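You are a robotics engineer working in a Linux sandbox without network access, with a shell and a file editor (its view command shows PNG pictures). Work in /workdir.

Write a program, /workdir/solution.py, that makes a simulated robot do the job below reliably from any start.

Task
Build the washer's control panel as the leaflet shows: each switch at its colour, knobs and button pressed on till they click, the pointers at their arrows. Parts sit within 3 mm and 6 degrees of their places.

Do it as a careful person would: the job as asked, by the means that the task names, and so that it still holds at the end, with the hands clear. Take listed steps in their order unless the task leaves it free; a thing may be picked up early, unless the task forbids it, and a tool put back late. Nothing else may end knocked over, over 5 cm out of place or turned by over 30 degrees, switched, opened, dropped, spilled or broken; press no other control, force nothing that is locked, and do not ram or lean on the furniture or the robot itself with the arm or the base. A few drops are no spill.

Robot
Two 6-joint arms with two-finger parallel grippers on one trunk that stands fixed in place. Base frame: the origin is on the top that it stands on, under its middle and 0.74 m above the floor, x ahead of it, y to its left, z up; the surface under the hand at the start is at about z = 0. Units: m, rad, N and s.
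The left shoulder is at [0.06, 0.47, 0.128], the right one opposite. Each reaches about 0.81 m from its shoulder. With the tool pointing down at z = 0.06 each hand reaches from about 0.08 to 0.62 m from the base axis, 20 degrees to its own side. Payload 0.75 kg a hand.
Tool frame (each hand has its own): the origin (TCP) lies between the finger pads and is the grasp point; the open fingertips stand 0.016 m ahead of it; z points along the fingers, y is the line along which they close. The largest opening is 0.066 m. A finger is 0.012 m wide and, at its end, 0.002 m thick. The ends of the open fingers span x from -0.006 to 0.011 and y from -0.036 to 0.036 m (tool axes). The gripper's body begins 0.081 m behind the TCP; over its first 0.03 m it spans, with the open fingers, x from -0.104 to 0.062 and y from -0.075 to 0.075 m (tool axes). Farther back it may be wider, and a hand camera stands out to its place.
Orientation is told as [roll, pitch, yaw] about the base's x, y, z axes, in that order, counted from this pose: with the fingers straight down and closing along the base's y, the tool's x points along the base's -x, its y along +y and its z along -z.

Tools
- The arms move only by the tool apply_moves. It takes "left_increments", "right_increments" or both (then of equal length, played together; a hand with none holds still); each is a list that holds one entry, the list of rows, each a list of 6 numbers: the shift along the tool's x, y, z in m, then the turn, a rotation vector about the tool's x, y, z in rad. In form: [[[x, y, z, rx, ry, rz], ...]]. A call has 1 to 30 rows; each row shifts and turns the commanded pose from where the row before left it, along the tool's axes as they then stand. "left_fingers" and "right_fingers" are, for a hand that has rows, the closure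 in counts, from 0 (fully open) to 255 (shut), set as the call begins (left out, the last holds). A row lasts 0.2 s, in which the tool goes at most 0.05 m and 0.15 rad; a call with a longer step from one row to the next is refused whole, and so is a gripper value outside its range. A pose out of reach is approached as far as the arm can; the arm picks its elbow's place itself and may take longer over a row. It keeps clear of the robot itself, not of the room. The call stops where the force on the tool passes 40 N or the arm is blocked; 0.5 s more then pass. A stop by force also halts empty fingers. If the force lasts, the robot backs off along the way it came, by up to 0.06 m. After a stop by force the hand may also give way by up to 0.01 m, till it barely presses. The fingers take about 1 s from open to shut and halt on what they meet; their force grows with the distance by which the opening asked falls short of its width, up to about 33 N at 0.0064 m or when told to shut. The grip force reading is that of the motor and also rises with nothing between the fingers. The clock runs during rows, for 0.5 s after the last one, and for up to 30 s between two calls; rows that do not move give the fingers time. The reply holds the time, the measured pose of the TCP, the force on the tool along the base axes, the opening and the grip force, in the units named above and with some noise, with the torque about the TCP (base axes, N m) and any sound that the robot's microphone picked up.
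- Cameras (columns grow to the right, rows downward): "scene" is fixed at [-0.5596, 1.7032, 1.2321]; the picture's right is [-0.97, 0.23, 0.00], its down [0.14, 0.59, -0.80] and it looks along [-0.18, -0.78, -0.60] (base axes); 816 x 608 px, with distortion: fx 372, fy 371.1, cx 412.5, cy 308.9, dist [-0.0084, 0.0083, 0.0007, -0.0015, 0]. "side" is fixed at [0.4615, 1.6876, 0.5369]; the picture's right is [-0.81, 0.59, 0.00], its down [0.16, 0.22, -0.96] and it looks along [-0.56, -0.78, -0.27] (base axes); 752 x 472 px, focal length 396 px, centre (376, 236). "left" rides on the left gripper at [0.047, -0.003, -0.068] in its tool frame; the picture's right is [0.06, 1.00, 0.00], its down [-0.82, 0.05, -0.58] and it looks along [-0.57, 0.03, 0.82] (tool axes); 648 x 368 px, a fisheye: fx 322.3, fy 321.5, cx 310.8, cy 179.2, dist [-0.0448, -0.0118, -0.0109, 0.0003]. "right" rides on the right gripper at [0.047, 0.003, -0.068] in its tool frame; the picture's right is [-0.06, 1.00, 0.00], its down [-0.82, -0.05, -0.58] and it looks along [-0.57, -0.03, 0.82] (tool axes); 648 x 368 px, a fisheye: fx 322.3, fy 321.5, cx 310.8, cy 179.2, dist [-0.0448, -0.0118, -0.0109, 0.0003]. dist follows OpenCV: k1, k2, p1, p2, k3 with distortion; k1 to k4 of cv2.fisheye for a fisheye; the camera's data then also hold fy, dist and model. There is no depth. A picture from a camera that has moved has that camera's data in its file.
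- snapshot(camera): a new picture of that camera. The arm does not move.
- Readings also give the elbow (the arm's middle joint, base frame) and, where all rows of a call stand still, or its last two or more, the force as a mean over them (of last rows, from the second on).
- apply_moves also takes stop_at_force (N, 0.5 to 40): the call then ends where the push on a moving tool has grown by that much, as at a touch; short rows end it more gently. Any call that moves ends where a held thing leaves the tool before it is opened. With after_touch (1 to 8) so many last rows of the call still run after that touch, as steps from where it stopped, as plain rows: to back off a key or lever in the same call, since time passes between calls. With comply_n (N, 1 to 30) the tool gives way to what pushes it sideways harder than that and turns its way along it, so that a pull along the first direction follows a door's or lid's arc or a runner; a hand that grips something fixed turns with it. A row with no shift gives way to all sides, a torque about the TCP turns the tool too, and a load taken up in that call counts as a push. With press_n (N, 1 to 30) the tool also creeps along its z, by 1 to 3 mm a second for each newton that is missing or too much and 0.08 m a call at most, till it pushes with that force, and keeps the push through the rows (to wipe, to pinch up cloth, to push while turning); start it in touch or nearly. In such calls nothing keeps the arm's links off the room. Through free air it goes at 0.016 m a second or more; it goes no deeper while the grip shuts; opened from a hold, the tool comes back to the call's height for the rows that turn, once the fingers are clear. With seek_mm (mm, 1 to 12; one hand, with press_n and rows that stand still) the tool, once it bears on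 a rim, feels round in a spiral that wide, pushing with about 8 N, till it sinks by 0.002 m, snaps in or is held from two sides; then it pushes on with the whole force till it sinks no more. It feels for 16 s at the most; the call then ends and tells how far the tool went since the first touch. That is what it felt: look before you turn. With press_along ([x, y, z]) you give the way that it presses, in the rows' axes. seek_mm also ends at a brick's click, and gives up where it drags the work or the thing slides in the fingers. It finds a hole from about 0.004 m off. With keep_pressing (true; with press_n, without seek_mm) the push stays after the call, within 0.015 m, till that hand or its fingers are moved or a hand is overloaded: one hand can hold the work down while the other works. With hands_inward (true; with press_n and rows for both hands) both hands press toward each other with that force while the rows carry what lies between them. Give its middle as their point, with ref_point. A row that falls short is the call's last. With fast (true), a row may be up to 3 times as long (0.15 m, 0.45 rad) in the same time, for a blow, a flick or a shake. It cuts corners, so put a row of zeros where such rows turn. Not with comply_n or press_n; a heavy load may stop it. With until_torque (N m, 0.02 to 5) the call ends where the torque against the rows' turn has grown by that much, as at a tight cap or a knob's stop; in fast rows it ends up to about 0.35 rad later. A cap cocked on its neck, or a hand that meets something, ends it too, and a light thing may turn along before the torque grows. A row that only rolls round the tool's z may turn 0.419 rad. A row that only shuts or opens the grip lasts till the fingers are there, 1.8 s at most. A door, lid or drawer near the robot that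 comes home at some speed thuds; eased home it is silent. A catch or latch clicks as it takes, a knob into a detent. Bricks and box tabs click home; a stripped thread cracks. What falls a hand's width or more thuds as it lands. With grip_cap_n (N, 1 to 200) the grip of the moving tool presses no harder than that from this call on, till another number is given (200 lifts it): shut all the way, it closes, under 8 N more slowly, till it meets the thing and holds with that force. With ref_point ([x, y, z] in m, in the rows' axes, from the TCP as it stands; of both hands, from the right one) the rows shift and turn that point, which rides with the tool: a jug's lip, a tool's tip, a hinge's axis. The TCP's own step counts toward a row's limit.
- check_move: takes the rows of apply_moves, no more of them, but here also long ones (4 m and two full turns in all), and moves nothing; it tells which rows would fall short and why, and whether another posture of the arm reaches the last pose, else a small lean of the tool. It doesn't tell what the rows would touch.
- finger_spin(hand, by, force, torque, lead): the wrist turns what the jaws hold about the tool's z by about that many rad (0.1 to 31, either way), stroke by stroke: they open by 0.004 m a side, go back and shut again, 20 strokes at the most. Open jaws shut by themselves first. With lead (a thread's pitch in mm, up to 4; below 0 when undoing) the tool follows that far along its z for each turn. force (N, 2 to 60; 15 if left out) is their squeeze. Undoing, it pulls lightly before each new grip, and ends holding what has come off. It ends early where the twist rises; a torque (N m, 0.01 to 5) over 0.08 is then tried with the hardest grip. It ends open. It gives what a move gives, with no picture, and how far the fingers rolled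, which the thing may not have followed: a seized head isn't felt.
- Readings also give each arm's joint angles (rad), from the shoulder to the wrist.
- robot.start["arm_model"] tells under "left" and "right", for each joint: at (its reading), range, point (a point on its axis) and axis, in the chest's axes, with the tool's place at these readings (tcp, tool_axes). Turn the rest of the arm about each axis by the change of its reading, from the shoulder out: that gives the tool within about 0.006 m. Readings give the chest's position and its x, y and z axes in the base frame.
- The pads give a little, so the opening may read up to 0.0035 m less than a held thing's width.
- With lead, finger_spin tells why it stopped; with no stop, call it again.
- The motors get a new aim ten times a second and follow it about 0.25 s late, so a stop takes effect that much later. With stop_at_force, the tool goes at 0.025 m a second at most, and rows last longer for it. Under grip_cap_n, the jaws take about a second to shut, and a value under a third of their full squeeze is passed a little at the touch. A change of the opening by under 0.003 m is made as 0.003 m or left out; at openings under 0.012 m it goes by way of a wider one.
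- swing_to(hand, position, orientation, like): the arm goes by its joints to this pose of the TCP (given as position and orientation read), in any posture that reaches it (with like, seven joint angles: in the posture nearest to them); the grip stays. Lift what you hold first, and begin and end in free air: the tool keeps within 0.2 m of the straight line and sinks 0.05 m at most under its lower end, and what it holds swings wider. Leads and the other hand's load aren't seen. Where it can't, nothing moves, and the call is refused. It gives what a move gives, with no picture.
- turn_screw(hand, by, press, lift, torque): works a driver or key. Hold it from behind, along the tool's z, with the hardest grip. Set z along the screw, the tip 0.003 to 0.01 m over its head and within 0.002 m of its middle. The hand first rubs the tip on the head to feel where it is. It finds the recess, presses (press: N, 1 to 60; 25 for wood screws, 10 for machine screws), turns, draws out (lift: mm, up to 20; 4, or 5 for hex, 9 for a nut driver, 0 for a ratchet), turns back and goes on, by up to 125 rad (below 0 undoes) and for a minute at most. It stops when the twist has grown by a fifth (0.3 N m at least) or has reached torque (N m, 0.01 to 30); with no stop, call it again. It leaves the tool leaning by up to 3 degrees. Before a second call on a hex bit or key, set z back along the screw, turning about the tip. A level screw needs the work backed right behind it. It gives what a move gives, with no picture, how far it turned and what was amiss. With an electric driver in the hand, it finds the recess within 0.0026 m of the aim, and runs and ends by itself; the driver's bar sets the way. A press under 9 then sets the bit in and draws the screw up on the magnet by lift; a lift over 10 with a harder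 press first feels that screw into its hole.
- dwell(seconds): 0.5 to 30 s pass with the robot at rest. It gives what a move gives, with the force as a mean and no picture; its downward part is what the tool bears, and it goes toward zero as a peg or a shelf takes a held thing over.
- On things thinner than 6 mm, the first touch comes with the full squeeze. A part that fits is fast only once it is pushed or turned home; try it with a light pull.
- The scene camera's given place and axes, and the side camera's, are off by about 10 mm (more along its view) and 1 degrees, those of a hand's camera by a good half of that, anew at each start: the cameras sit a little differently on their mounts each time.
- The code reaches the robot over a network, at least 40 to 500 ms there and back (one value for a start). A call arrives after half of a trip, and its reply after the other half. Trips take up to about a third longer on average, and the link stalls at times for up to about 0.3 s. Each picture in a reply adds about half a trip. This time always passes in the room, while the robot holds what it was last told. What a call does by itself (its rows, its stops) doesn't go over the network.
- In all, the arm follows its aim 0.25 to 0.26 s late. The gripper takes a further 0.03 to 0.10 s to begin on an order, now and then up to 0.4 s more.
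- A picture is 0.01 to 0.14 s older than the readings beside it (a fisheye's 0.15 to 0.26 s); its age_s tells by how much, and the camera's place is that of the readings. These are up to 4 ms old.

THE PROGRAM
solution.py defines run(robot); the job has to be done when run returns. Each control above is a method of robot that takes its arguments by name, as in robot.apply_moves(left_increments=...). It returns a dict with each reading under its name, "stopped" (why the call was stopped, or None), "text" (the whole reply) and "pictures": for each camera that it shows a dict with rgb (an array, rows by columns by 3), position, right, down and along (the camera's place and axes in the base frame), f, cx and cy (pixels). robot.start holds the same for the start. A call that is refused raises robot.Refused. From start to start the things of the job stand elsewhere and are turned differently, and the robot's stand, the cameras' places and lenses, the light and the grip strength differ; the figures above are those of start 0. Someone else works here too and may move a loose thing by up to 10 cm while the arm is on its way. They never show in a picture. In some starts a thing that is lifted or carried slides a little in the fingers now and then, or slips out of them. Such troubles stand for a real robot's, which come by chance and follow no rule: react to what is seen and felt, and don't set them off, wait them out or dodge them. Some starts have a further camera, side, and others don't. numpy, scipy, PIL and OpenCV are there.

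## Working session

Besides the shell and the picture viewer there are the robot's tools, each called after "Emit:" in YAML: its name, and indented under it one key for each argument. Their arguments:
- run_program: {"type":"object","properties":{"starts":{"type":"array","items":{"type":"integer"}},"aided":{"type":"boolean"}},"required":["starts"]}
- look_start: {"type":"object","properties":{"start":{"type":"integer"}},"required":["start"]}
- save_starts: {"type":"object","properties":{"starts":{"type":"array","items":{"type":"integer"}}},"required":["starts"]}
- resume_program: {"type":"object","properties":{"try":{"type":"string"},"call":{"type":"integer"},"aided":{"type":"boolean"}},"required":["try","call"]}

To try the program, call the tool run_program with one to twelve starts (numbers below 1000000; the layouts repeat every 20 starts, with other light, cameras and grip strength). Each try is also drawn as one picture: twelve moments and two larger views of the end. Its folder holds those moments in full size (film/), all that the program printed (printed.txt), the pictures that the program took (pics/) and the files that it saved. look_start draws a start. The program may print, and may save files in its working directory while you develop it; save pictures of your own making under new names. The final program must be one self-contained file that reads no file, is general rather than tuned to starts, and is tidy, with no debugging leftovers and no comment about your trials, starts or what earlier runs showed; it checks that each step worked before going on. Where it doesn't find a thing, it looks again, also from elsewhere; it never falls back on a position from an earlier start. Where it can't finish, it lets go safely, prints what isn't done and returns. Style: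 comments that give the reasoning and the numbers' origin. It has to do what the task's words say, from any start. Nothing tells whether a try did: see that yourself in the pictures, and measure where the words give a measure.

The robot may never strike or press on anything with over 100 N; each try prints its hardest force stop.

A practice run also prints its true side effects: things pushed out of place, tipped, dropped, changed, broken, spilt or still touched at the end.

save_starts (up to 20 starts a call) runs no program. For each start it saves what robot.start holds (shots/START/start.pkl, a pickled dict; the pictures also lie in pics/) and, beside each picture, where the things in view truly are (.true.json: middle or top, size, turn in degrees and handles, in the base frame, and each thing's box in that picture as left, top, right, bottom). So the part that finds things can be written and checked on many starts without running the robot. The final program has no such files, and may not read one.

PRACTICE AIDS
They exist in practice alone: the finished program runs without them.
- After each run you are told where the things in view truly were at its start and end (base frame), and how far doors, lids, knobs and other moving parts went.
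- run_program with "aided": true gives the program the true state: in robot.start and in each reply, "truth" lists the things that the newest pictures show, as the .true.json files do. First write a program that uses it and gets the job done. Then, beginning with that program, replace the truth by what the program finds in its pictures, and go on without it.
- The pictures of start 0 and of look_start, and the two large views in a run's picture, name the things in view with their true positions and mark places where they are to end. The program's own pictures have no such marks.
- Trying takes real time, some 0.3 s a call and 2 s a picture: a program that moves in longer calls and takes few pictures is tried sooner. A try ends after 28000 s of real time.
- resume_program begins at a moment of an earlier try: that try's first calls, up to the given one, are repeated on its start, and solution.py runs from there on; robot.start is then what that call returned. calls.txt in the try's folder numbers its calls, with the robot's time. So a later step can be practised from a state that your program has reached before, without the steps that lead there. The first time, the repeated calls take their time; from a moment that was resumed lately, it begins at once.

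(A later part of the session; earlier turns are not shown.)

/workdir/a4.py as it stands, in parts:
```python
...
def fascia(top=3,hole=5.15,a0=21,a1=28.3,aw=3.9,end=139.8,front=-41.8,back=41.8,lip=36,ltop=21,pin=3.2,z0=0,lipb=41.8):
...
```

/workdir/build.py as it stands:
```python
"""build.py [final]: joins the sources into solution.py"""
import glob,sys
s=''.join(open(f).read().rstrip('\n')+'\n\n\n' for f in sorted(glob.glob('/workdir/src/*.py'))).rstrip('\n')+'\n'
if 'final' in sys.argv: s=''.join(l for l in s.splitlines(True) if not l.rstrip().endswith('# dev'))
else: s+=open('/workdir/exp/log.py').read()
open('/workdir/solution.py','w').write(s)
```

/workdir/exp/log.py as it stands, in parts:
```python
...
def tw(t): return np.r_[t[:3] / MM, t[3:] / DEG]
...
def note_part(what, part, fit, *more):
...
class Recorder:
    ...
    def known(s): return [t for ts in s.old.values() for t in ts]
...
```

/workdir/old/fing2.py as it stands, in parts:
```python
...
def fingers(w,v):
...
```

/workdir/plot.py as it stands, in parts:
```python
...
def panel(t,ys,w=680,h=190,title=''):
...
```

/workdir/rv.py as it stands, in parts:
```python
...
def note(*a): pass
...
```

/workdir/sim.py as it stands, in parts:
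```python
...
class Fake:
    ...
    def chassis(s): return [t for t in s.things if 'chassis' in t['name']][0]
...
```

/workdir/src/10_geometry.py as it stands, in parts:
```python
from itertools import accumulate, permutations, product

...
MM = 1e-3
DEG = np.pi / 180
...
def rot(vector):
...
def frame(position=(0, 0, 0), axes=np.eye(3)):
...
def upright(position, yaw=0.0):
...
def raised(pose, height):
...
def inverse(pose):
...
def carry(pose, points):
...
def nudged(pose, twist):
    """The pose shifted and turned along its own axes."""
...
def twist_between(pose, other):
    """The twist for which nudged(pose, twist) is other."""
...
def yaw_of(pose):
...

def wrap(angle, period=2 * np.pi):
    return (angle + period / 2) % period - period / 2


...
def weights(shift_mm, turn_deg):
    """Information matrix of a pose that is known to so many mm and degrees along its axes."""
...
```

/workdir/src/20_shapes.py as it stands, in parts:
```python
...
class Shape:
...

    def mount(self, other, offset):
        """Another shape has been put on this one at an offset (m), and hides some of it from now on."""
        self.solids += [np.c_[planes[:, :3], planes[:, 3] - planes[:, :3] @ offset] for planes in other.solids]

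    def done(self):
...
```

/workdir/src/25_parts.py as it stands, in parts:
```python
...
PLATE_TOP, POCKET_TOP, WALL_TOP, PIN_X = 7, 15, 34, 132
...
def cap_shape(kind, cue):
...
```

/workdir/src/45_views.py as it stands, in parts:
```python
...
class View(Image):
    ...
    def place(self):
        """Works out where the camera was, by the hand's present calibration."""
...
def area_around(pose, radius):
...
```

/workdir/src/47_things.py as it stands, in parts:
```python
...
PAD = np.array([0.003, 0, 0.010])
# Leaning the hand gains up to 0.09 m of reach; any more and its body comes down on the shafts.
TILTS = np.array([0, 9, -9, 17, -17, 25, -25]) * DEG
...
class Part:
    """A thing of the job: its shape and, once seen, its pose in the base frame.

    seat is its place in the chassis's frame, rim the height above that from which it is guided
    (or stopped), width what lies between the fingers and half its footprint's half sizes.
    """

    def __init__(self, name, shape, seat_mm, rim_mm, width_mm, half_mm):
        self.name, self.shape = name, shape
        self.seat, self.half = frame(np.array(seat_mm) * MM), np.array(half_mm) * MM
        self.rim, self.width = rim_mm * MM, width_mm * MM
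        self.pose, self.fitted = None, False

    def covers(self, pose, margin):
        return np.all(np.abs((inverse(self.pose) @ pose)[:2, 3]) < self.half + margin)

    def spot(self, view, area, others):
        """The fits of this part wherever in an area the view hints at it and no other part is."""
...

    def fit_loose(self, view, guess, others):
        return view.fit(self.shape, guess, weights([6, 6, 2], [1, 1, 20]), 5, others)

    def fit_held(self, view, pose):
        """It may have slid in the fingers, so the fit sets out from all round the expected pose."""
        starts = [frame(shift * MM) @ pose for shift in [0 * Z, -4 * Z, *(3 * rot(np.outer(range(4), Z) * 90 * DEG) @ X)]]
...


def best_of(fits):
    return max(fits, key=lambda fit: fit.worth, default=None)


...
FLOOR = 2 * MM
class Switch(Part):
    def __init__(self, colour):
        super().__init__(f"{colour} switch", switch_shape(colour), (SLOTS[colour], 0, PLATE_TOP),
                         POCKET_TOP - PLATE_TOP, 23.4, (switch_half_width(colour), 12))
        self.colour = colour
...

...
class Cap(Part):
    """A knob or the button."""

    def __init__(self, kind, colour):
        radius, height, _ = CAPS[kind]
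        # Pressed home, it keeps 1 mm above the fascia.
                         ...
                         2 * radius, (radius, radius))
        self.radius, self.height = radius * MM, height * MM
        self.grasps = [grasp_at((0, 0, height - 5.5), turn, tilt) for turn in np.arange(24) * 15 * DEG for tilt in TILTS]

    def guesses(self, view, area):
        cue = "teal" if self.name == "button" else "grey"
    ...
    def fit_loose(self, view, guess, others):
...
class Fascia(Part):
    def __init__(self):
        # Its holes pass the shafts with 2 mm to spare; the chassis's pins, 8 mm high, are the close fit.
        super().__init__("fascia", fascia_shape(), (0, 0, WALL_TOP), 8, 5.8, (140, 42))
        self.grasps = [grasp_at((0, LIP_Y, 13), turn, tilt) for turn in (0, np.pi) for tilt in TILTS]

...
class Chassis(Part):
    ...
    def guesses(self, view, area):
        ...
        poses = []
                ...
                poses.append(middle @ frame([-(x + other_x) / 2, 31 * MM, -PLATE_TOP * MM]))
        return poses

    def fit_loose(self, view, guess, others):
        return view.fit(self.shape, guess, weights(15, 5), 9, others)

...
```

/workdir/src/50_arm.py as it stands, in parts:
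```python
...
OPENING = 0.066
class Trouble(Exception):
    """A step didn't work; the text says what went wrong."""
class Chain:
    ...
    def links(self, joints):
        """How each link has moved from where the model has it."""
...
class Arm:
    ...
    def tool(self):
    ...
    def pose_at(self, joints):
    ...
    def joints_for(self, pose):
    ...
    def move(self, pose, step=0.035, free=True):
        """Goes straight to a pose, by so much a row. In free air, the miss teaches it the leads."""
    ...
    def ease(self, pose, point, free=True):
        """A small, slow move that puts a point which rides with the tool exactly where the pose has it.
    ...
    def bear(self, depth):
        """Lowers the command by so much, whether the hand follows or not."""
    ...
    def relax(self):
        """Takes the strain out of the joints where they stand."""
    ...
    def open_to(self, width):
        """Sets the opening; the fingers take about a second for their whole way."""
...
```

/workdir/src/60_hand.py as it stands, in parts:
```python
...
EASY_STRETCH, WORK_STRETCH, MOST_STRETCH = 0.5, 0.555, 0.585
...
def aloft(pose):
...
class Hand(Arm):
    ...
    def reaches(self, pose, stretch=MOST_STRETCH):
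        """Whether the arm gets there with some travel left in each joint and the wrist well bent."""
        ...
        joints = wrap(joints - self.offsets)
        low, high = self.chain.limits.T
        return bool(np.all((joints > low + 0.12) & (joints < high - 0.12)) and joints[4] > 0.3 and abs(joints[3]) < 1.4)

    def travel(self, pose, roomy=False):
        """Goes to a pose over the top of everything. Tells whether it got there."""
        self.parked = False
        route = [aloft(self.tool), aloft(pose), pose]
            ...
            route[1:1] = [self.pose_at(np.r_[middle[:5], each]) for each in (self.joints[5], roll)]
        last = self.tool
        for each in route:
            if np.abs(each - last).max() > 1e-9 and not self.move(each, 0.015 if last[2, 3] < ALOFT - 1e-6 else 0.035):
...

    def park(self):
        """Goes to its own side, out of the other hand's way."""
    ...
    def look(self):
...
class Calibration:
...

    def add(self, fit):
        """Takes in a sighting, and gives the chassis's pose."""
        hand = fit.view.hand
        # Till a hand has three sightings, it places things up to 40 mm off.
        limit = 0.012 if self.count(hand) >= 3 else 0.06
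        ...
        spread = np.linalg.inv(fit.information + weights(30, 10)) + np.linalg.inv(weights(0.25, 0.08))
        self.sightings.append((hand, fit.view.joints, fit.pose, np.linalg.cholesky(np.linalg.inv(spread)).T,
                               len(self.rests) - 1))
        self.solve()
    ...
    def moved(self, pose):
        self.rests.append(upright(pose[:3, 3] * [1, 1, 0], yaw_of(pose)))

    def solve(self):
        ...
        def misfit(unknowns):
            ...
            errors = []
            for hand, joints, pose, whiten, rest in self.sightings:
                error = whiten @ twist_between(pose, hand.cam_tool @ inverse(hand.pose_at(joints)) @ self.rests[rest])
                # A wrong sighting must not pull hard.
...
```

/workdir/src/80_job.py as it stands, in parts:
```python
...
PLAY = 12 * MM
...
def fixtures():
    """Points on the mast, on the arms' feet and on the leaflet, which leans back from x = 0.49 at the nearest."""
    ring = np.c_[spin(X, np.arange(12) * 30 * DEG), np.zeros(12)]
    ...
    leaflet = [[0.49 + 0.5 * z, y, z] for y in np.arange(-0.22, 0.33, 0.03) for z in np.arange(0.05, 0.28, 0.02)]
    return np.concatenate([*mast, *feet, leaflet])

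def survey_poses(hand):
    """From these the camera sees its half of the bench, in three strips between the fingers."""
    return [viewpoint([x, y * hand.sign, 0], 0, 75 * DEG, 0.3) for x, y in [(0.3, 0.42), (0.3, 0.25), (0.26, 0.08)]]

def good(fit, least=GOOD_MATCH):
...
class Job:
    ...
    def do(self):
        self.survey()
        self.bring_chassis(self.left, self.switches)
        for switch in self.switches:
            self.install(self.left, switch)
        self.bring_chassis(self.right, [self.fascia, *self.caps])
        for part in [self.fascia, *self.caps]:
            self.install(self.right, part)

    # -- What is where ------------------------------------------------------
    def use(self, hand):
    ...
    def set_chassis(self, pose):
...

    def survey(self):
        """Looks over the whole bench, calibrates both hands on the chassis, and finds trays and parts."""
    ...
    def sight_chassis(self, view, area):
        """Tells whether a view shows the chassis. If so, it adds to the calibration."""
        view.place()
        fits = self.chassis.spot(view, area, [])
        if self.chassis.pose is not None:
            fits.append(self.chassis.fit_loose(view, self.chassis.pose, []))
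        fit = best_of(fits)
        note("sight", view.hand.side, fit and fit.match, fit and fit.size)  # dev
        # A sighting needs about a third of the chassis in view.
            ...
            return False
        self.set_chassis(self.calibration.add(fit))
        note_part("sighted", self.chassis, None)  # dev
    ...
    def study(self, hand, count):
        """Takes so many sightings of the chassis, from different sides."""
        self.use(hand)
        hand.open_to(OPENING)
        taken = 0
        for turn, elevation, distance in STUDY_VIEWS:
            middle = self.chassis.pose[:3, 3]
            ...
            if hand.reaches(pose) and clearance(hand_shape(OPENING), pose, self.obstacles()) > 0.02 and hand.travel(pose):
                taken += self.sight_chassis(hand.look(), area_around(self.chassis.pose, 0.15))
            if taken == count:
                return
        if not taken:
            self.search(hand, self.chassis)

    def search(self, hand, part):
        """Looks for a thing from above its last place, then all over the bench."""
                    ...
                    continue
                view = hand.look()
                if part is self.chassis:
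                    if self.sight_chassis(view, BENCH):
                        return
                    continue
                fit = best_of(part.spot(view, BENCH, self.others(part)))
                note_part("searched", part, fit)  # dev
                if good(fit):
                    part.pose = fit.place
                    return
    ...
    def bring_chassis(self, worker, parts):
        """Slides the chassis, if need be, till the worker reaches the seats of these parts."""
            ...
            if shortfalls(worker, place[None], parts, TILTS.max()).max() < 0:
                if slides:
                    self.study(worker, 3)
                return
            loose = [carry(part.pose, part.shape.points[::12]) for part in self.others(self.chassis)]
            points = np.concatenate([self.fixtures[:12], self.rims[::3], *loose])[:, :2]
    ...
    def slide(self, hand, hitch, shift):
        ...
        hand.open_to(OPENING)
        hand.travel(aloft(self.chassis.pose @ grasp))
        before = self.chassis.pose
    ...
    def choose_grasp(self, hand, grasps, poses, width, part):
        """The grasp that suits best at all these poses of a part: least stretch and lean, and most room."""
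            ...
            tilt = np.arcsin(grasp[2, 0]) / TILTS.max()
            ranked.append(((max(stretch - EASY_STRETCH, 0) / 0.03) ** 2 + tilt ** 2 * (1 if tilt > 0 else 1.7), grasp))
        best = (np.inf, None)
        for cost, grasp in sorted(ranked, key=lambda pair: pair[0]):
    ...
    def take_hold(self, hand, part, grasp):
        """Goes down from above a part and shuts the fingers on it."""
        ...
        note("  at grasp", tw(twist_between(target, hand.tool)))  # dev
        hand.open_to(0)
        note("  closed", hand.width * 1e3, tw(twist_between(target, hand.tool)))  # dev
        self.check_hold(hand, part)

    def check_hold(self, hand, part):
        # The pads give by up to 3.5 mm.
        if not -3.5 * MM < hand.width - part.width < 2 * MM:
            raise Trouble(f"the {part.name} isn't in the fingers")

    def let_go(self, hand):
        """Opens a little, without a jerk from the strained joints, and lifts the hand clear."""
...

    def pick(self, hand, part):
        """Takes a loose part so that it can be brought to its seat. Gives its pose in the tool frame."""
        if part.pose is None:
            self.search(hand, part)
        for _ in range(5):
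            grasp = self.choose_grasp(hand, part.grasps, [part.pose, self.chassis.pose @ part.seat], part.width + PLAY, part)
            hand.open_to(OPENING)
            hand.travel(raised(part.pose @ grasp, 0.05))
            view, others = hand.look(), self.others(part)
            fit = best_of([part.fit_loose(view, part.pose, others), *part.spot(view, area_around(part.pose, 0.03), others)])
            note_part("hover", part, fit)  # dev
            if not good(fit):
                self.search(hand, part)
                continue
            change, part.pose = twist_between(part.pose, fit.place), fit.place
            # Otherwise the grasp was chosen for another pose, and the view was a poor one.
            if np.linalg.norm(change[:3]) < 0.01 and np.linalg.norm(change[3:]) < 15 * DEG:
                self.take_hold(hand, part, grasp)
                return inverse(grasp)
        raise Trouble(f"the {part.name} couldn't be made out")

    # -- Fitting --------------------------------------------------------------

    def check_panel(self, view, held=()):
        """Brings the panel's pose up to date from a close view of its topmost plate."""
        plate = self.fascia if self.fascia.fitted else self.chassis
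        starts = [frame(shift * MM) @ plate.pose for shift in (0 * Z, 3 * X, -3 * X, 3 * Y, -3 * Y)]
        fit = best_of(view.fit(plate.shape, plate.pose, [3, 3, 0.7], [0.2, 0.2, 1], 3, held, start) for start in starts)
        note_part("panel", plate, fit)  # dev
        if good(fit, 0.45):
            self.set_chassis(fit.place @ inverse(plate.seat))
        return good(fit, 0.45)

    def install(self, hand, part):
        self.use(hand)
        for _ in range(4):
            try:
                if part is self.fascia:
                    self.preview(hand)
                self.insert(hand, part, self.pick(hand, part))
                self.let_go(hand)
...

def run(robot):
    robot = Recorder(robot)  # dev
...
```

View /workdir/v/a.png

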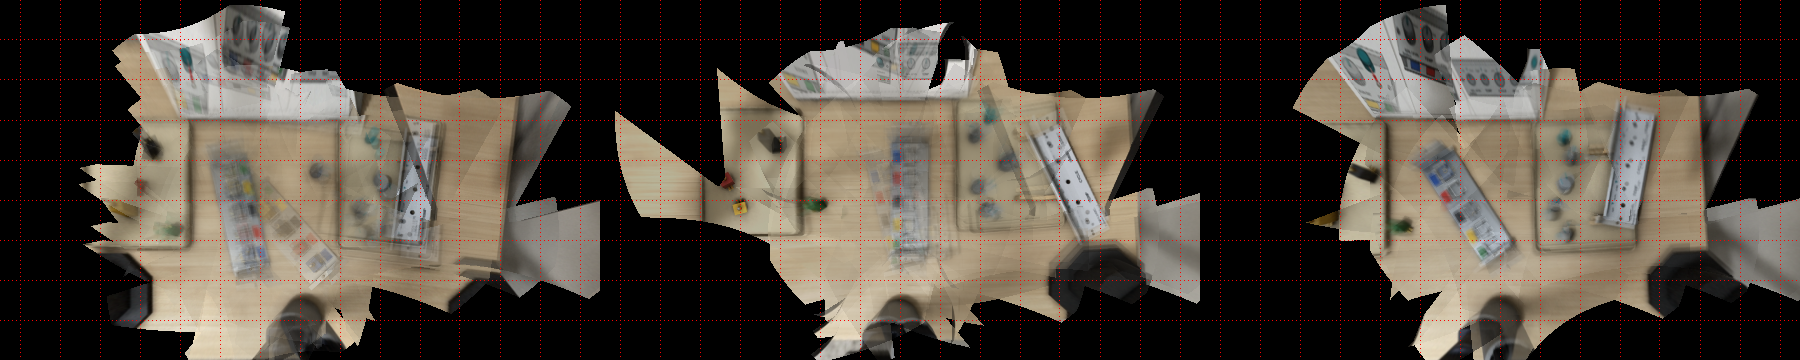

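```bash
cd /workdir; cp -r src old/src_007; python3 - <<'EOF'
def sub(p,a,b,n=1):
    s=open(p).read(); assert a in s,(p,a); open(p,'w').write(s.replace(a,b) if n==0 else s.replace(a,b,n))
sub('src/10_geometry.py',"from itertools import","from copy import copy\nfrom itertools import")
sub('src/10_geometry.py','''def wrap(angle''','''def levelled(pose, height=0.0):
    return upright([*pose[:2, 3], height], yaw_of(pose))


def wrap(angle''')
sub('src/20_shapes.py','''    def mount(self, other, offset):
        """Another shape has been put on this one at an offset (m), and hides some of it from now on."""
        self.solids += [np.c_[planes[:, :3], planes[:, 3] - planes[:, :3] @ offset] for planes in other.solids]
''','''    def bearing(self, load):
        """This shape with others standing on it (each with its offset in m), which hide some of it."""
        result = copy(self)
        result.solids = self.solids + [np.c_[planes[:, :3], planes[:, 3] - planes[:, :3] @ offset]
                                       for other, offset in load for planes in other.solids]
        return result
''')
p='src/47_things.py'
sub(p,'''        self.name, self.shape = name, shape
''','''        self.name, self.shape, self.on_panel = name, shape, shape
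''')
sub(p,'''        self.pose, self.fitted = None, False
''','''        self.pose, self.fitted = None, False
        self.failed_grasps = []
''')
s=open(p).read(); a=s.index('    def fit_held'); b=s.index('def best_of')
s=s[:a]+'''    def fit_held(self, view, tool, grasp, grip):
        """Finds the part in the fingers, which took it by a grasp and had it last at a grip (its pose in the tool frame).

        The pads centre it and square it up, but it may slide along them and pivot between them.
        """
        axes = np.kron(np.eye(2), rot(Z * np.arctan2(-grasp[0, 1], grasp[1, 1])))
        firmness = axes @ weights([4, 0.5, 2.5], [0.6, 4, self.roll]) @ axes.T
        starts = [grip] + [frame(shift * MM) @ inverse(grasp) for shift in (3 * X, -3 * X, 4 * Z, 8 * Z)]
        return best_of(view.fit(self.on_panel, tool @ inverse(grasp), firmness, 3, start=tool @ start) for start in starts)

    def fit_placed(self, view, seat, others):
        """Finds the part in or on top of its seat."""
        starts = [frame(shift * MM) @ seat for shift in (0 * Z, 4 * Z, 8 * Z, 2 * X, -2 * X, 2 * Y, -2 * Y)]
        return best_of(view.fit(self.on_panel, seat, weights([2, 2, 3], 3), 3, others, start) for start in starts)


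'''+s[b:]
s=s.replace('''    (or stopped), width what lies between the fingers and half its footprint's half sizes.
    """
''','''    (or stopped), width what lies between the fingers and half its footprint's half sizes.
    """

    # How far (degrees) it may turn about its upright in the fingers.
    roll = 0.6
''')
s=s.replace('''    """A knob or the button."""
''','''    """A knob or the button."""

    roll = 10
''')
s=s.replace('''        self.radius, self.height = radius * MM, height * MM
''','''        self.radius, self.height = radius * MM, height * MM
        # Against the grey fascia its colour tells nothing.
        self.on_panel = cap_shape(kind, "any")
''')
s=s.replace('''    def fit_loose(self, view, guess, others):
        return view.fit(self.shape, guess, weights(15, 5), 9, others)


''','''
''')
s=s.replace("        return poses\n\n\ndef tray","        return poses\n\n\ndef tray")
s=s.replace('POCKET_TOP - PLATE_TOP, 23.4,','POCKET_TOP - PLATE_TOP, 23.8,').replace('(0, 0, WALL_TOP), 8, 5.8,','(0, 0, WALL_TOP), 8, 5.6,')
open(p,'w').write(s)

p='src/60_hand.py'
sub(p,'''        low, high = self.chain.limits.T
''','''        low, high = self.chain.limits.T
        # Behind the right shoulder a towel rail stands out from the wall, as high as the elbow.
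        elbow = carry(self.chain.links(joints)[1], self.chain.points[2])
        if elbow[0] < 0.1 and elbow[1] < -0.476:
            return False
''')
sub(p,'''        last = self.tool
        for each in route:''','''        elif not self.reaches(frame((route[0] + route[1])[:3, 3] / 2, route[0][:3, :3]), np.inf):
            # The straight way comes too near the shoulder, so it goes round.
            route.insert(1, aloft(self.pose_at((self.joints_for(route[0]) + self.joints_for(route[1])) / 2)))
        last = self.tool
        for each in route:''')
sub(p,'''    def add(self, fit):
        """Takes in a sighting, and gives the chassis's pose."""
        hand = fit.view.hand
''','''    def add(self, fit, seat):
        """Takes in a sighting of the plate with that seat on the chassis, and gives the chassis's pose."""
        hand = fit.view.hand
''')
sub(p,"self.sightings.append((hand, fit.view.joints, fit.pose, np.linalg.cholesky(np.linalg.inv(spread)).T,\n                               len(self.rests) - 1))",
"whiten = np.linalg.cholesky(np.linalg.inv(spread)).T\n        self.sightings.append((hand, fit.view.joints, fit.pose, seat, whiten, len(self.rests) - 1))")
sub(p,"for hand, joints, pose, whiten, rest in self.sightings:\n                error = whiten @ twist_between(pose, hand.cam_tool @ inverse(hand.pose_at(joints)) @ self.rests[rest])",
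"for hand, joints, pose, seat, whiten, rest in self.sightings:\n                cam_base = hand.cam_tool @ inverse(hand.pose_at(joints))\n                error = whiten @ twist_between(pose, cam_base @ self.rests[rest] @ seat)")
sub(p,"self.rests.append(upright(pose[:3, 3] * [1, 1, 0], yaw_of(pose)))","self.rests.append(levelled(pose))")

p='src/80_job.py'
sub(p,'''"""Points on the mast, on the arms' feet and on the leaflet, which leans back from x = 0.49 at the nearest."""''',
'''"""Points on the mast, the arms' feet, the wall and the leaflet, which leans back from x = 0.49 at the nearest."""''')
sub(p,"    return np.concatenate([*mast, *feet, leaflet])","    wall = [[x, -0.6, z] for x in np.arange(0, 0.7, 0.03) for z in np.arange(0, 0.35, 0.03)]\n    return np.concatenate([*mast, *feet, leaflet, wall])")
sub(p,"[(0.3, 0.42), (0.3, 0.25), (0.26, 0.08)]","[(0.32, 0.43), (0.3, 0.25), (0.26, 0.08)]")
sub(p,'''        self.survey()
        self.bring_chassis(self.left, self.switches)
        for switch in self.switches:
            self.install(self.left, switch)
        self.bring_chassis(self.right, [self.fascia, *self.caps])
        for part in [self.fascia, *self.caps]:
            self.install(self.right, part)
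''','''        """The switches lie on the left hand's side and the rest on the right's; the chassis goes to each in turn."""
        self.survey()
        covers = [self.fascia, *self.caps]
        for _ in range(3):
            missing = [switch for switch in self.switches if not switch.fitted]
            self.bring_chassis(self.left, missing)
            for switch in missing:
                self.install(self.left, switch)
            self.bring_chassis(self.right, covers)
            if self.inspect(self.right, self.switches):
                break
        else:
            raise Trouble("the switches don't stay in their pockets")
        for part in covers:
            self.install(self.right, part)
        self.inspect(self.right, covers)
''')
sub(p,'''    def survey(self):''','''    def top_plate(self):
        """The panel's topmost plate, and its shape with what is fitted so far."""
        plate = self.fascia if self.fascia.fitted else self.chassis
        load = [(part.shape, (part.seat - plate.seat)[:3, 3]) for part in self.parts if part.fitted and part is not plate]
        return plate, plate.shape.bearing(load)

    def survey(self):''')
sub(p,'''        fits = self.chassis.spot(view, area, [])
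        if self.chassis.pose is not None:
            fits.append(self.chassis.fit_loose(view, self.chassis.pose, []))
        fit = best_of(fits)
''','''        plate, shape = self.top_plate()
        guesses = plate.guesses(view, area) if plate is self.chassis else []
        if plate.pose is not None:
            guesses.append(plate.pose)
        fit = best_of(view.fit(shape, guess, weights(15, 5), 9) for guess in guesses)
''')
sub(p,"self.calibration.add(fit))","self.calibration.add(fit, plate.seat))")
sub(p,'''        """Takes so many sightings of the chassis, from different sides."""''','''        """Takes so many sightings of the chassis, from different sides, and gives their views."""''')
sub(p,'''        taken = 0
''','''        views = []
''')
sub(p,'''                taken += self.sight_chassis(hand.look(), area_around(self.chassis.pose, 0.15))
            if taken == count:
                return
        if not taken:
            self.search(hand, self.chassis)
''','''                view = hand.look()
                if self.sight_chassis(view, area_around(self.chassis.pose, 0.15)):
                    views.append(view)
            if len(views) == count:
                break
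        if not views:
            self.search(hand, self.chassis)
        return views
''')
sub(p,'''                if slides:
                    self.study(worker, 3)
                return
''','''                if slides and worker is self.left:
                    self.study(worker, 3)
                return
''')
sub(p,'''            ranked.append(((max(stretch - EASY_STRETCH, 0) / 0.03) ** 2 + tilt ** 2 * (1 if tilt > 0 else 1.7), grasp))
''','''            cost = (max(stretch - EASY_STRETCH, 0) / 0.03) ** 2 + tilt ** 2 * (1 if tilt > 0 else 1.7)
            # What went wrong with one grasp may go well with another.
            cost += 2 * sum(np.linalg.norm(twist_between(grasp, other)[3:]) < 12 * DEG for other in part.failed_grasps)
            ranked.append((cost, grasp))
''')
s=open(p).read(); a=s.index('    def pick(self')
s=s[:a]+'''    def pick(self, hand, part):
        """Takes a loose part so that it can be brought to its seat. Gives the grasp."""
        if part.pose is None:
            self.search(hand, part)
        for _ in range(5):
            grasp = self.choose_grasp(hand, part.grasps, [part.pose, self.chassis.pose @ part.seat], part.width + PLAY, part)
            hand.open_to(OPENING)
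            hand.go(raised(part.pose @ grasp, 0.05))
            view, others = hand.look(), self.others(part)
            fit = best_of([part.fit_loose(view, part.pose, others), *part.spot(view, area_around(part.pose, 0.03), others)])
            note_part("hover", part, fit)  # dev
            if not good(fit):
                self.search(hand, part)
                continue
            change, part.pose = twist_between(part.pose, fit.place), fit.place
            # Otherwise the grasp was chosen for another pose, and the view was a poor one.
            if np.linalg.norm(change[:3]) < 0.01 and np.linalg.norm(change[3:]) < 15 * DEG:
                if not self.chassis.covers(part.pose, 0.01):
                    part.home = part.pose
                part.failed_grasps.append(grasp)
                self.take_hold(hand, part, grasp)
                return grasp
        raise Trouble(f"the {part.name} couldn't be made out")

    def put_back(self, hand, part):
        """Sets a held part down where it lay at first, so that it can be taken afresh."""
        hand.relax()
        grip = part.grip
        hand.go(raised(part.home, 0.015) @ inverse(grip), roomy=part is self.fascia)
        self.sink(hand, part, part.home, 0.015)
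        part.pose = part.home

    # -- Fitting --------------------------------------------------------------

    def check_panel(self, view, held=()):
        """Brings the panel's pose up to date from a close view of its topmost plate."""
        plate, shape = self.top_plate()
        pose = levelled(self.chassis.pose) @ plate.seat
        starts = [frame(shift * MM) @ pose for shift in (0 * Z, 3 * X, -3 * X, 3 * Y, -3 * Y)]
        fit = best_of(view.fit(shape, pose, weights([3, 3, 0.8], [0.2, 0.2, 1]), 3, held, start) for start in starts)
        note_part("panel", plate, fit)  # dev
        if good(fit, 0.45):
            self.set_chassis(fit.place @ inverse(plate.seat))
        return good(fit, 0.45)

    def install(self, hand, part):
        self.use(hand)
        for _ in range(6):
            try:
                if part is self.fascia:
                    self.preview(hand)
                self.insert(hand, part, self.pick(hand, part))
                self.let_go(hand)
                self.confirm(hand, part)
                return
            except Trouble as trouble:
                print(f"Fitting the {part.name}:", trouble)
                note("TROUBLE", part.name, trouble)  # dev
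                self.recover(hand, part)
        raise Trouble(f"the {part.name} couldn't be fitted")

    def recover(self, hand, part):
        """Leaves the hand empty and clear, and the panel's pose freshly known."""
        if hand.closure == 255 and self.holds(hand, part):
            self.put_back(hand, part)
        elif hand.closure == 255:
            # It has slipped out, and will lie somewhere under the hand.
            part.pose = levelled(hand.tool @ part.grip, FLOOR)
            note("DROPPED", part.name, part.pose[:3, 3] * 1e3, hand.tool[2, 3] * 1e3)  # dev
        self.let_go(hand)

    def preview(self, hand):
        """A held fascia hides the chassis. So the hand looks first, from where it is going to be."""
        if self.fascia.pose is None:
            self.search(hand, self.fascia)
        if self.chassis.covers(self.fascia.pose, 0):
            return
        seat = self.chassis.pose @ self.fascia.seat
        grasp = self.choose_grasp(hand, self.fascia.grasps, [self.fascia.pose, seat], self.fascia.width + PLAY, self.fascia)
        hand.open_to(OPENING)
        hand.go(raised(seat @ grasp, 0.03))
        if not self.check_panel(hand.look()):
            self.study(hand, 2)

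    def see_held(self, hand, part, grasp):
        """Finds out how a part sits in the fingers, and where the panel under it is."""
        self.check_hold(hand, part)
        view = hand.look()
        fit = part.fit_held(view, hand.tool, grasp, part.grip)
        note_part("held", part, fit, tw(twist_between(hand.tool @ inverse(grasp), fit.place)))  # dev
        if good(fit, 0.35):
            part.grip = inverse(hand.tool) @ fit.place
        part.pose = hand.tool @ part.grip
        if part is not self.fascia:
            self.check_panel(view, [part])

    def insert(self, hand, part, grasp):
        """Brings a held part to its seat. If it lands on the rim, it is lifted, seen anew and aimed a little aside."""
        hover = 0.03 if part is self.fascia else part.rim + 0.014
        hand.go(raised(self.chassis.pose @ part.seat, hover) @ grasp, roomy=part is self.fascia)
        hand.heard = ""
        for aside in [0 * X, 0 * X, X, -X, Y, -Y]:
            self.see_held(hand, part, grasp)
            seat = self.chassis.pose @ part.seat
            slip = twist_between(inverse(grasp), part.grip)
            if np.linalg.norm(slip[:3]) > 9 * MM or np.linalg.norm(slip[3:5]) > 12 * DEG:
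                raise Trouble("it has slid in the fingers")
            aim = seat @ frame(0.9 * MM * aside)
            # It is stopped either by the rim or by the seat; half way between them tells which.
            if self.sink(hand, part, aim, self.line_up(hand, part, aim)) < part.rim / 2 or "snap" in hand.heard:
                break
            hand.relax()
            hand.move(raised(hand.tool, hover - (hand.tool @ part.grip - seat)[2, 3]), 6 * MM, free=False)
        else:
            raise Trouble("it doesn't go in")
        if isinstance(part, Cap):
            self.set_pointer(hand, part, grasp)
            self.press(hand, 4 * MM)

    def step(self, hand, part, pose, free):
        """Eases a held part to a pose. Gives by how much it is then off that pose, as a twist."""
        if not hand.ease(pose @ inverse(part.grip), pose[:3, 3], free):
            self.check_hold(hand, part)
        offset = twist_between(pose, hand.tool @ part.grip)
        note("  z", pose[2, 3] * 1e3 - part.seat[2, 3] * 1e3, tw(offset), hand.force, hand.width * 1e3, hand.heard)  # dev
        return offset

    def line_up(self, hand, part, seat):
        """Brings a held part just above the rim of its seat, and gives its height above the seat there.

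        Each step down is also a chance to aim better. They get shorter till the aim is good.
        """
        level = max((hand.tool @ part.grip - seat)[2, 3] - 3 * MM, part.rim + 8 * MM)
        hand.move(raised(seat, level) @ inverse(part.grip), 6 * MM)
        for _ in range(12):
            level -= np.clip((level - part.rim - 2 * MM) / 2.5, 0.3 * MM, 3 * MM)
            offset = self.step(hand, part, raised(seat, level), level > part.rim + 1.5 * MM)
            if level < part.rim + 4 * MM and np.hypot(*offset[:2]) < 0.4 * MM and abs(offset[5]) < 0.3 * DEG:
                break
        return level

    def sink(self, hand, part, seat, level):
        """Lowers a held part from a level above a seat till it is stopped, and gives its height then."""
        behind = 0
        # The arm pushes with about 2 N for each millimetre that it stays behind.
        while behind < 2.5 * MM and level > -9 * MM:
            level -= 2 * MM
            behind = self.step(hand, part, raised(seat, level), False)[2]
        return level + behind

    def set_pointer(self, hand, part, grasp):
        """The click fixes a knob as it stands, so its pointer is checked just before."""
        for _ in range(3):
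            if part.name == "button" or "snap" in hand.heard:
                return
            self.see_held(hand, part, grasp)
            turn = wrap(yaw_of(self.chassis.pose) - yaw_of(part.pose))
            note("  pointer", turn / DEG, tw(twist_between(self.chassis.pose @ part.seat, part.pose)))  # dev
            if abs(turn) < 2 * DEG:
                return
            hand.move(part.pose @ upright([0, 0, 0], turn) @ inverse(part.grip), free=False)

    def press(self, hand, way):
        """Pushes down, 2 N at a time, till the click comes or the hand has sunk by that way."""
        start = hand.tool[2, 3]
        # A knob clicks at about 15 N, within 1.5 mm.
        for _ in range(20):
            if "snap" in hand.heard or hand.force[2] > 32 or hand.tool[2, 3] < start - way or not hand.bear(2 * MM):
                break
            note("  press", (hand.tool[2, 3] - start) * 1e3, hand.force, hand.width * 1e3, hand.heard)  # dev

    def push_home(self, hand, part):
        """Where the fingers slid down a knob before it clicked, their shut tips push on its top."""
        top = raised(self.chassis.pose @ part.seat, part.height)[:3, 3]
        pose = frame(top, hand.tool[:3, :3]) @ frame(-TIPS)
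        hand.open_to(0)
        hand.move(raised(pose, 0.02), 0.015)
        for level in np.arange(12, -7, -2) * MM:
            hand.ease(raised(pose, level), top + level * Z, level > 7 * MM)
            if hand.tool[2, 3] > pose[2, 3] + level + 2.5 * MM:
                self.press(hand, 4 * MM)
                break
        hand.relax()
        hand.move(aloft(hand.tool), 0.015, free=False)
        hand.open_to(OPENING)

    def find_placed(self, view, part):
        """Where a view shows a part near its seat, as a twist from the seat; or None."""
        if part is not self.fascia:
            self.check_panel(view, [] if part.fitted else [part])
        seat = self.chassis.pose @ part.seat
        fit = part.fit_placed(view, seat, [each for each in self.parts if each.fitted and each is not part])
        note_part("CONFIRM", part, fit, tw(twist_between(seat, fit.place)))  # dev
        return twist_between(seat, fit.place) if good(fit, 0.35) else None

    def confirm(self, hand, part):
        """Checks by eye and ear that a part sits in its place, and counts it to the panel."""
        part.pose = hand.tool @ part.grip
        part.pose = self.chassis.pose @ part.seat
        offset = self.find_placed(hand.look(), part)
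        if offset is not None:
            part.pose = nudged(self.chassis.pose @ part.seat, offset)
        if isinstance(part, Cap):
            if "snap" not in hand.heard and offset is not None and abs(offset[5]) < 5 * DEG:
                self.push_home(hand, part)
            # After its click a knob must never be pulled: it would bring switch and fascia with it.
            if "snap" not in hand.heard:
                raise Trouble("it doesn't click")
        elif offset is None or not seated(part, offset):
            raise Trouble("it doesn't sit in its place")
        part.fitted = True
        self.set_chassis(self.chassis.pose)

    def inspect(self, hand, parts):
        """Looks the panel over from several sides. Tells whether each of the parts was seen in its seat."""
        unseen = list(parts)
        for view in self.study(hand, 3):
            view.place()
            offsets = {part: self.find_placed(view, part) for part in unseen}
            unseen = [part for part, offset in offsets.items() if offset is None or not seated(part, offset)]
        note("INSPECTED, unseen:", [part.name for part in unseen])  # dev
        for part in unseen:
            part.fitted = False
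        return not unseen


def seated(part, offset):
    """Whether a part at this twist from its seat is in. It has 1 mm of play, and the pictures add as much again."""
    ends = carry(frame(offset[:3], rot(offset[3:])), np.outer([-1, 1], X) * part.half[0])
    turn = np.linalg.norm(offset[3:] * [1, 1, part.name != "button"])
    return np.hypot(*offset[:2]) < 2.5 * MM and ends[:, 2].max() < (2 if isinstance(part, Fascia) else 3.5) * MM and turn < 6 * DEG


'''+s[s.index('def run(robot)'):]
s=s.replace('''        part.pose = hand.tool @ part.grip
        part.pose = self.chassis.pose @ part.seat
''','''        part.pose = self.chassis.pose @ part.seat
''')
s=s.replace('''        grip = part.grip
        hand.go(raised(part.home, 0.015) @ inverse(grip), roomy''','''        hand.go(raised(part.home, 0.015) @ inverse(part.grip), roomy''')
s=s.replace('''    def check_hold(self, hand, part):
        # The pads give by up to 3.5 mm.
        if not -3.5 * MM < hand.width - part.width < 2 * MM:
''','''    def holds(self, hand, part):
        # The pads give by up to 3.5 mm.
        return -3.5 * MM < hand.width - part.width < 2 * MM

    def check_hold(self, hand, part):
        if not self.holds(hand, part):
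''')
s=s.replace('''        hand.open_to(0)
        note("  closed"''','''        hand.open_to(0)
        part.grip = inverse(grasp)
        note("  closed"''')
s=s.replace("        hand.travel(aloft(self.chassis.pose @ grasp))","        hand.go(aloft(self.chassis.pose @ grasp))")
open(p,'w').write(s)
sub('src/60_hand.py','''    def park(self):''','''    def go(self, pose, roomy=False):
        if not self.travel(pose, roomy):
            raise Trouble(f"the {self.side} hand was stopped on its way")

    def park(self):''')
sub('src/47_things.py','''# Leaning the hand''','''TIPS = np.array([0.0035, 0, 0.016])
# Leaning the hand''')
sub('src/47_things.py',"        self.pose, self.fitted = None, False\n","        self.pose = self.home = self.grip = None\n        self.fitted = False\n")
EOF
python3 build.py; cat sim.py | head -60
```

```text
"""A rough stand-in: soft joints, parts that follow the fingers, and crude rendered pictures. Catches slips of the pen."""
import pickle,sys,json,glob,os
exec(open('/workdir/solution.py').read())
sys.path.insert(0,'/workdir'); import lay
COL=dict(blue=(30,60,150),red=(160,30,30),black=(25,25,25),yellow=(190,160,30),green=(40,120,50))
def faces(lo,hi):
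    b=np.array([lo,hi],float)*MM; F=[]
    for a in range(3):
        for i in(0,1):
            q=np.zeros((4,3)); q[:,a]=b[i,a]; q[:,(a+1)%3]=b[[0,1,1,0],(a+1)%3]; q[:,(a+2)%3]=b[[0,0,1,1],(a+2)%3]; F.append((q,np.eye(3)[a]*(2*i-1)))
    return F
def cyl(c,r,z0,z1,r1=None):
    A=np.arange(25)*15*DEG; ring=lambda r,z:np.c_[c[0]+r*np.cos(A),c[1]+r*np.sin(A),np.full(25,z)]*MM
    a,b=ring(r,z0),ring(r1 or r,z1)
    return [(np.array([a[i],a[i+1],b[i+1],b[i]]),unit([np.cos(A[i]+.13),np.sin(A[i]+.13),1. if r1 else 0])) for i in range(24)]+[(b[:24],Z)]
def flat(P,z): return [(np.c_[np.array(P,float),np.full(len(P),z)]*MM,Z)]
def mesh(n):
    if 'tray' in n: return [(faces((-124,-154,0),(124,154,4)),(150,143,116))]
    if 'switch' in n:
        c=n.split()[0]; h=switch_half_width(c)
        return [(faces((-6.2,11.7,2),(6.2,22.2,2.8)),(190,160,50)),(faces((-h,-11.7,0),(h,11.7,22.3)),COL[c]),(cyl((0,0),4.3,22.3,29.4),(120,110,70)),(cyl((0,0),2.9,29.4,42),(170,170,170))]
    if 'chassis' in n:
        M=[(faces((-138,-45.8,0),(138,45.8,7)),(95,98,104))]
        for c,x in SLOTS.items():
            h=switch_half_width(c)+.4; M.append((flat([(x-h,-39.9),(x+h,-39.9),(x+h,-22),(x-h,-22)],7),COL[c]))
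            h+=3.4; M+=[(flat([(x-h,-15.7),(x+h,-15.7),(x+h,15.7),(x-h,15.7)],15),(150,150,155)),(flat([(x-h+2.5,-13),(x+h-2.5,-13),(x+h-2.5,13),(x-h+2.5,13)],15),(80,82,88))]
        for s in(-1,1): M+=[(faces((s*132.5-5.2,-39.7,7),(s*132.5+5.2,39.7,34)),(110,114,125)),(cyl((s*132,0),3,34,42),(60,60,60))]
        return M
    if 'fascia' in n:
        M=[(faces((-139.8,-41.8,0),(139.8,41.8,3)),(150,155,170))]
        for c,x in SLOTS.items():
            M.append((cyl((x,0),5.15,3,3)[-1:],(30,30,30)))
            if c!='green': M.append((flat([(x,21),(x+3.9,28.3),(x-3.9,28.3)],3),(30,120,125)))
        return M+[(cyl((s*132,0),3.2,3,3)[-1:],(30,30,30)) for s in(-1,1)]+[(faces((-139.8,36,3),(139.8,41.8,21)),(150,155,170))]
    r,h=CAPS[[k for k in CAPS if k in n][0]]; col=(30,120,125) if 'button' in n else (125,130,142)
    return [(cyl((0,0),r,0,h-3)[:-1]+cyl((0,0),r,h-3,h-1,r-2),col)]+([] if 'button' in n else [(flat([(-1.5,1),(1.5,1),(1.5,r-1),(-1.5,r-1)],h-.7),(30,120,125))])
class Fake:
    class Refused(Exception): pass
    def __init__(s,st):
        s.start=pickle.load(open(f'/workdir/shots/{st}/start.pkl','rb')); s.start['truth']=lay.layout(st); s.t=0
        s.things=[dict(name=t['name'],T=tpose(t),mesh=mesh(t['name']),on=None) for t in s.start['truth'] if any(k in t['name'] for k in('tray','switch','knob','button','chassis','fascia'))]
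        s.r={k:v for k,v in s.start.items() if k!='truth'}; s.arms={h:Hand(s,h) for h in('left','right')}; s.held={}; s.pics=0
        for a in s.arms.values(): a.cmd=a.chain.forward(a.aim)
    def apply_moves(s,**kw):
        out={}
        for h,a in s.arms.items():
            rows=kw.get(h+'_increments',[[]])[0]; assert len(rows)<=30; s.t+=.2*len(rows)+.4
            if rows:
                a.width=OPENING*(1-kw[h+'_fingers']/255)
                if h in s.held and a.width>s.held[h][2]:
                    t=s.held.pop(h)[0]
                    if 'chassis' not in t['name']: t['on']=inverse(s.chassis()['T'])@t['T']
                if h not in s.held and a.width<.001:
                    for t in s.things:
                        n=t['name']; p=carry(inverse(t['T'])@a.tool,PAD)
                        w=.0104 if 'chassis' in n and abs(abs(p[0])-.1325)<.006 else .0058 if 'fascia' in n and abs(p[1]-.039)<.006 and p[2]<.02 and abs(p[0])<.1 else None
                        if np.hypot(*p[:2])<.005 and p[2]<.024 and 'tray' not in n and 'chassis' not in n and 'fascia' not in n: w=.0234 if 'switch' in n else 2*MM*CAPS[[k for k in CAPS if k in n][0]][0]
                        if w: s.held[h]=(t,inverse(a.tool)@t['T'],w); t['on']=None
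                if h in s.held: a.width=s.held[h][2]-.0005
            for r in rows:
```

```bash
cd /workdir; grep -n "def " src/80_job.py | wc -l; sed -n 60,120p sim.py
```

```text
41
            for r in rows:
                assert np.linalg.norm(r[:3])<=0.05 and np.linalg.norm(r[3:])<=0.15,r
                a.cmd=nudged(a.cmd,np.array(r)); q=a.chain.refine(a.cmd,a.joints)
                if q is None or np.any(q<a.chain.limits[:,0]) or np.any(q>a.chain.limits[:,1]): note('OUT OF REACH',h,q); continue
                b,f=a.leads(a.joints)*1.1; a.joints=np.clip(a.joints,q-f,q-b)
                if h in s.held:
                    t,g,w=s.held[h]; T=a.tool@g; n=t['name']; c=s.chassis()['T']; p=(inverse(c)@T)[:3,3]
                    if 'chassis' in n: T=upright(T[:3,3]*[1,1,0],yaw_of(T))
                    else:
                        z=.007 if 'switch' in n else .034 if 'fascia' in n else .038
                        if abs(p[0])<.13 and abs(p[1])<.02 and p[2]<z:
                            if p[2]<z-.006 and z>.035: out['heard']='snap'
                            a.joints=a.chain.refine(raised(a.tool,z-p[2]),a.joints); T=a.tool@g
                    t['T']=T
            T=a.tool
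            s.r[h+'_position']=T[:3,3]; s.r[h+'_orientation']=Rotation.from_matrix(T[:3,:3]@DOWN).as_euler('xyz'); s.r[h+'_joint angles']=np.insert(a.joints,2,0); s.r[h+'_gripper_width']=a.width
        for t in s.things:
            if t['on'] is not None: t['T']=s.chassis()['T']@t['on']
        return {**s.r,'pictures':{},'stopped':None,'time_s':s.t,**out}
    def chassis(s): return [t for t in s.things if 'chassis' in t['name']][0]
    def snapshot(s,camera):
        a=s.arms[camera]; p=dict(s.start['pictures'][camera]); L=Lens(p); C=a.cam_tool@inverse(a.tool); im=np.zeros((368,648,3),np.uint8); im[:]=(157,140,113); s.pics+=1
        def poly(P,col):
            P=np.concatenate([np.linspace(u,v,2+int(np.linalg.norm(u-v)/.006))[:-1] for u,v in zip(P,np.roll(P,-1,0))])
            if P[:,2].max()>0.02: cv2.fillPoly(im,[(L.pixels(P)*16).round().astype(np.int32)],tuple(map(float,col)),cv2.LINE_AA,4)
        for t in sorted(s.things,key=lambda t:-1 if 'tray' in t['name'] else t['T'][2,3]):
            T=C@t['T']
            for F,col in t['mesh']:
                for q,n in F:
                    q=carry(T,q)
                    if (T[:3,:3]@n)@q[0]<0: poly(q,np.array(col)*(0.75+0.25*(t['T'][:3,:3]@n)@[.4,.25,1]))
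        for sd in(-1,1): poly(carry(a.cam_tool,np.array([(x-.7,sd*(a.width/MM/2+y),z) for x,y,z in((-1,-.26,16),(9.26,-.26,16),(9.26,2.25,16),(16.4,16.85,-19),(10,40,-45),(-25,40,-55),(-25,6.4,-55),(-18.3,4.63,-34))])*MM),(15,15,15))
        p['rgb']=im
        truth=[dict(name=t['name'],centre=(t['T']@frame([0,.0052 if 'switch' in t['name'] else 0,.0105 if 'fascia' in t['name'] else 0]))[:3,3].tolist(),yaw=yaw_of(t['T'])/DEG,tilt=0,foot_top_z=[t['T'][2,3],0]) for t in s.things]
        return dict(text='',pictures={camera:p},truth=truth,stopped=None)
os.makedirs('/tmp/sim'+sys.argv[1],exist_ok=True); os.chdir('/tmp/sim'+sys.argv[1])
f=Fake(int(sys.argv[1])); run(f); print(sys.argv[1],'time',f.t,'pictures',f.pics,'cpu',time.process_time())
```

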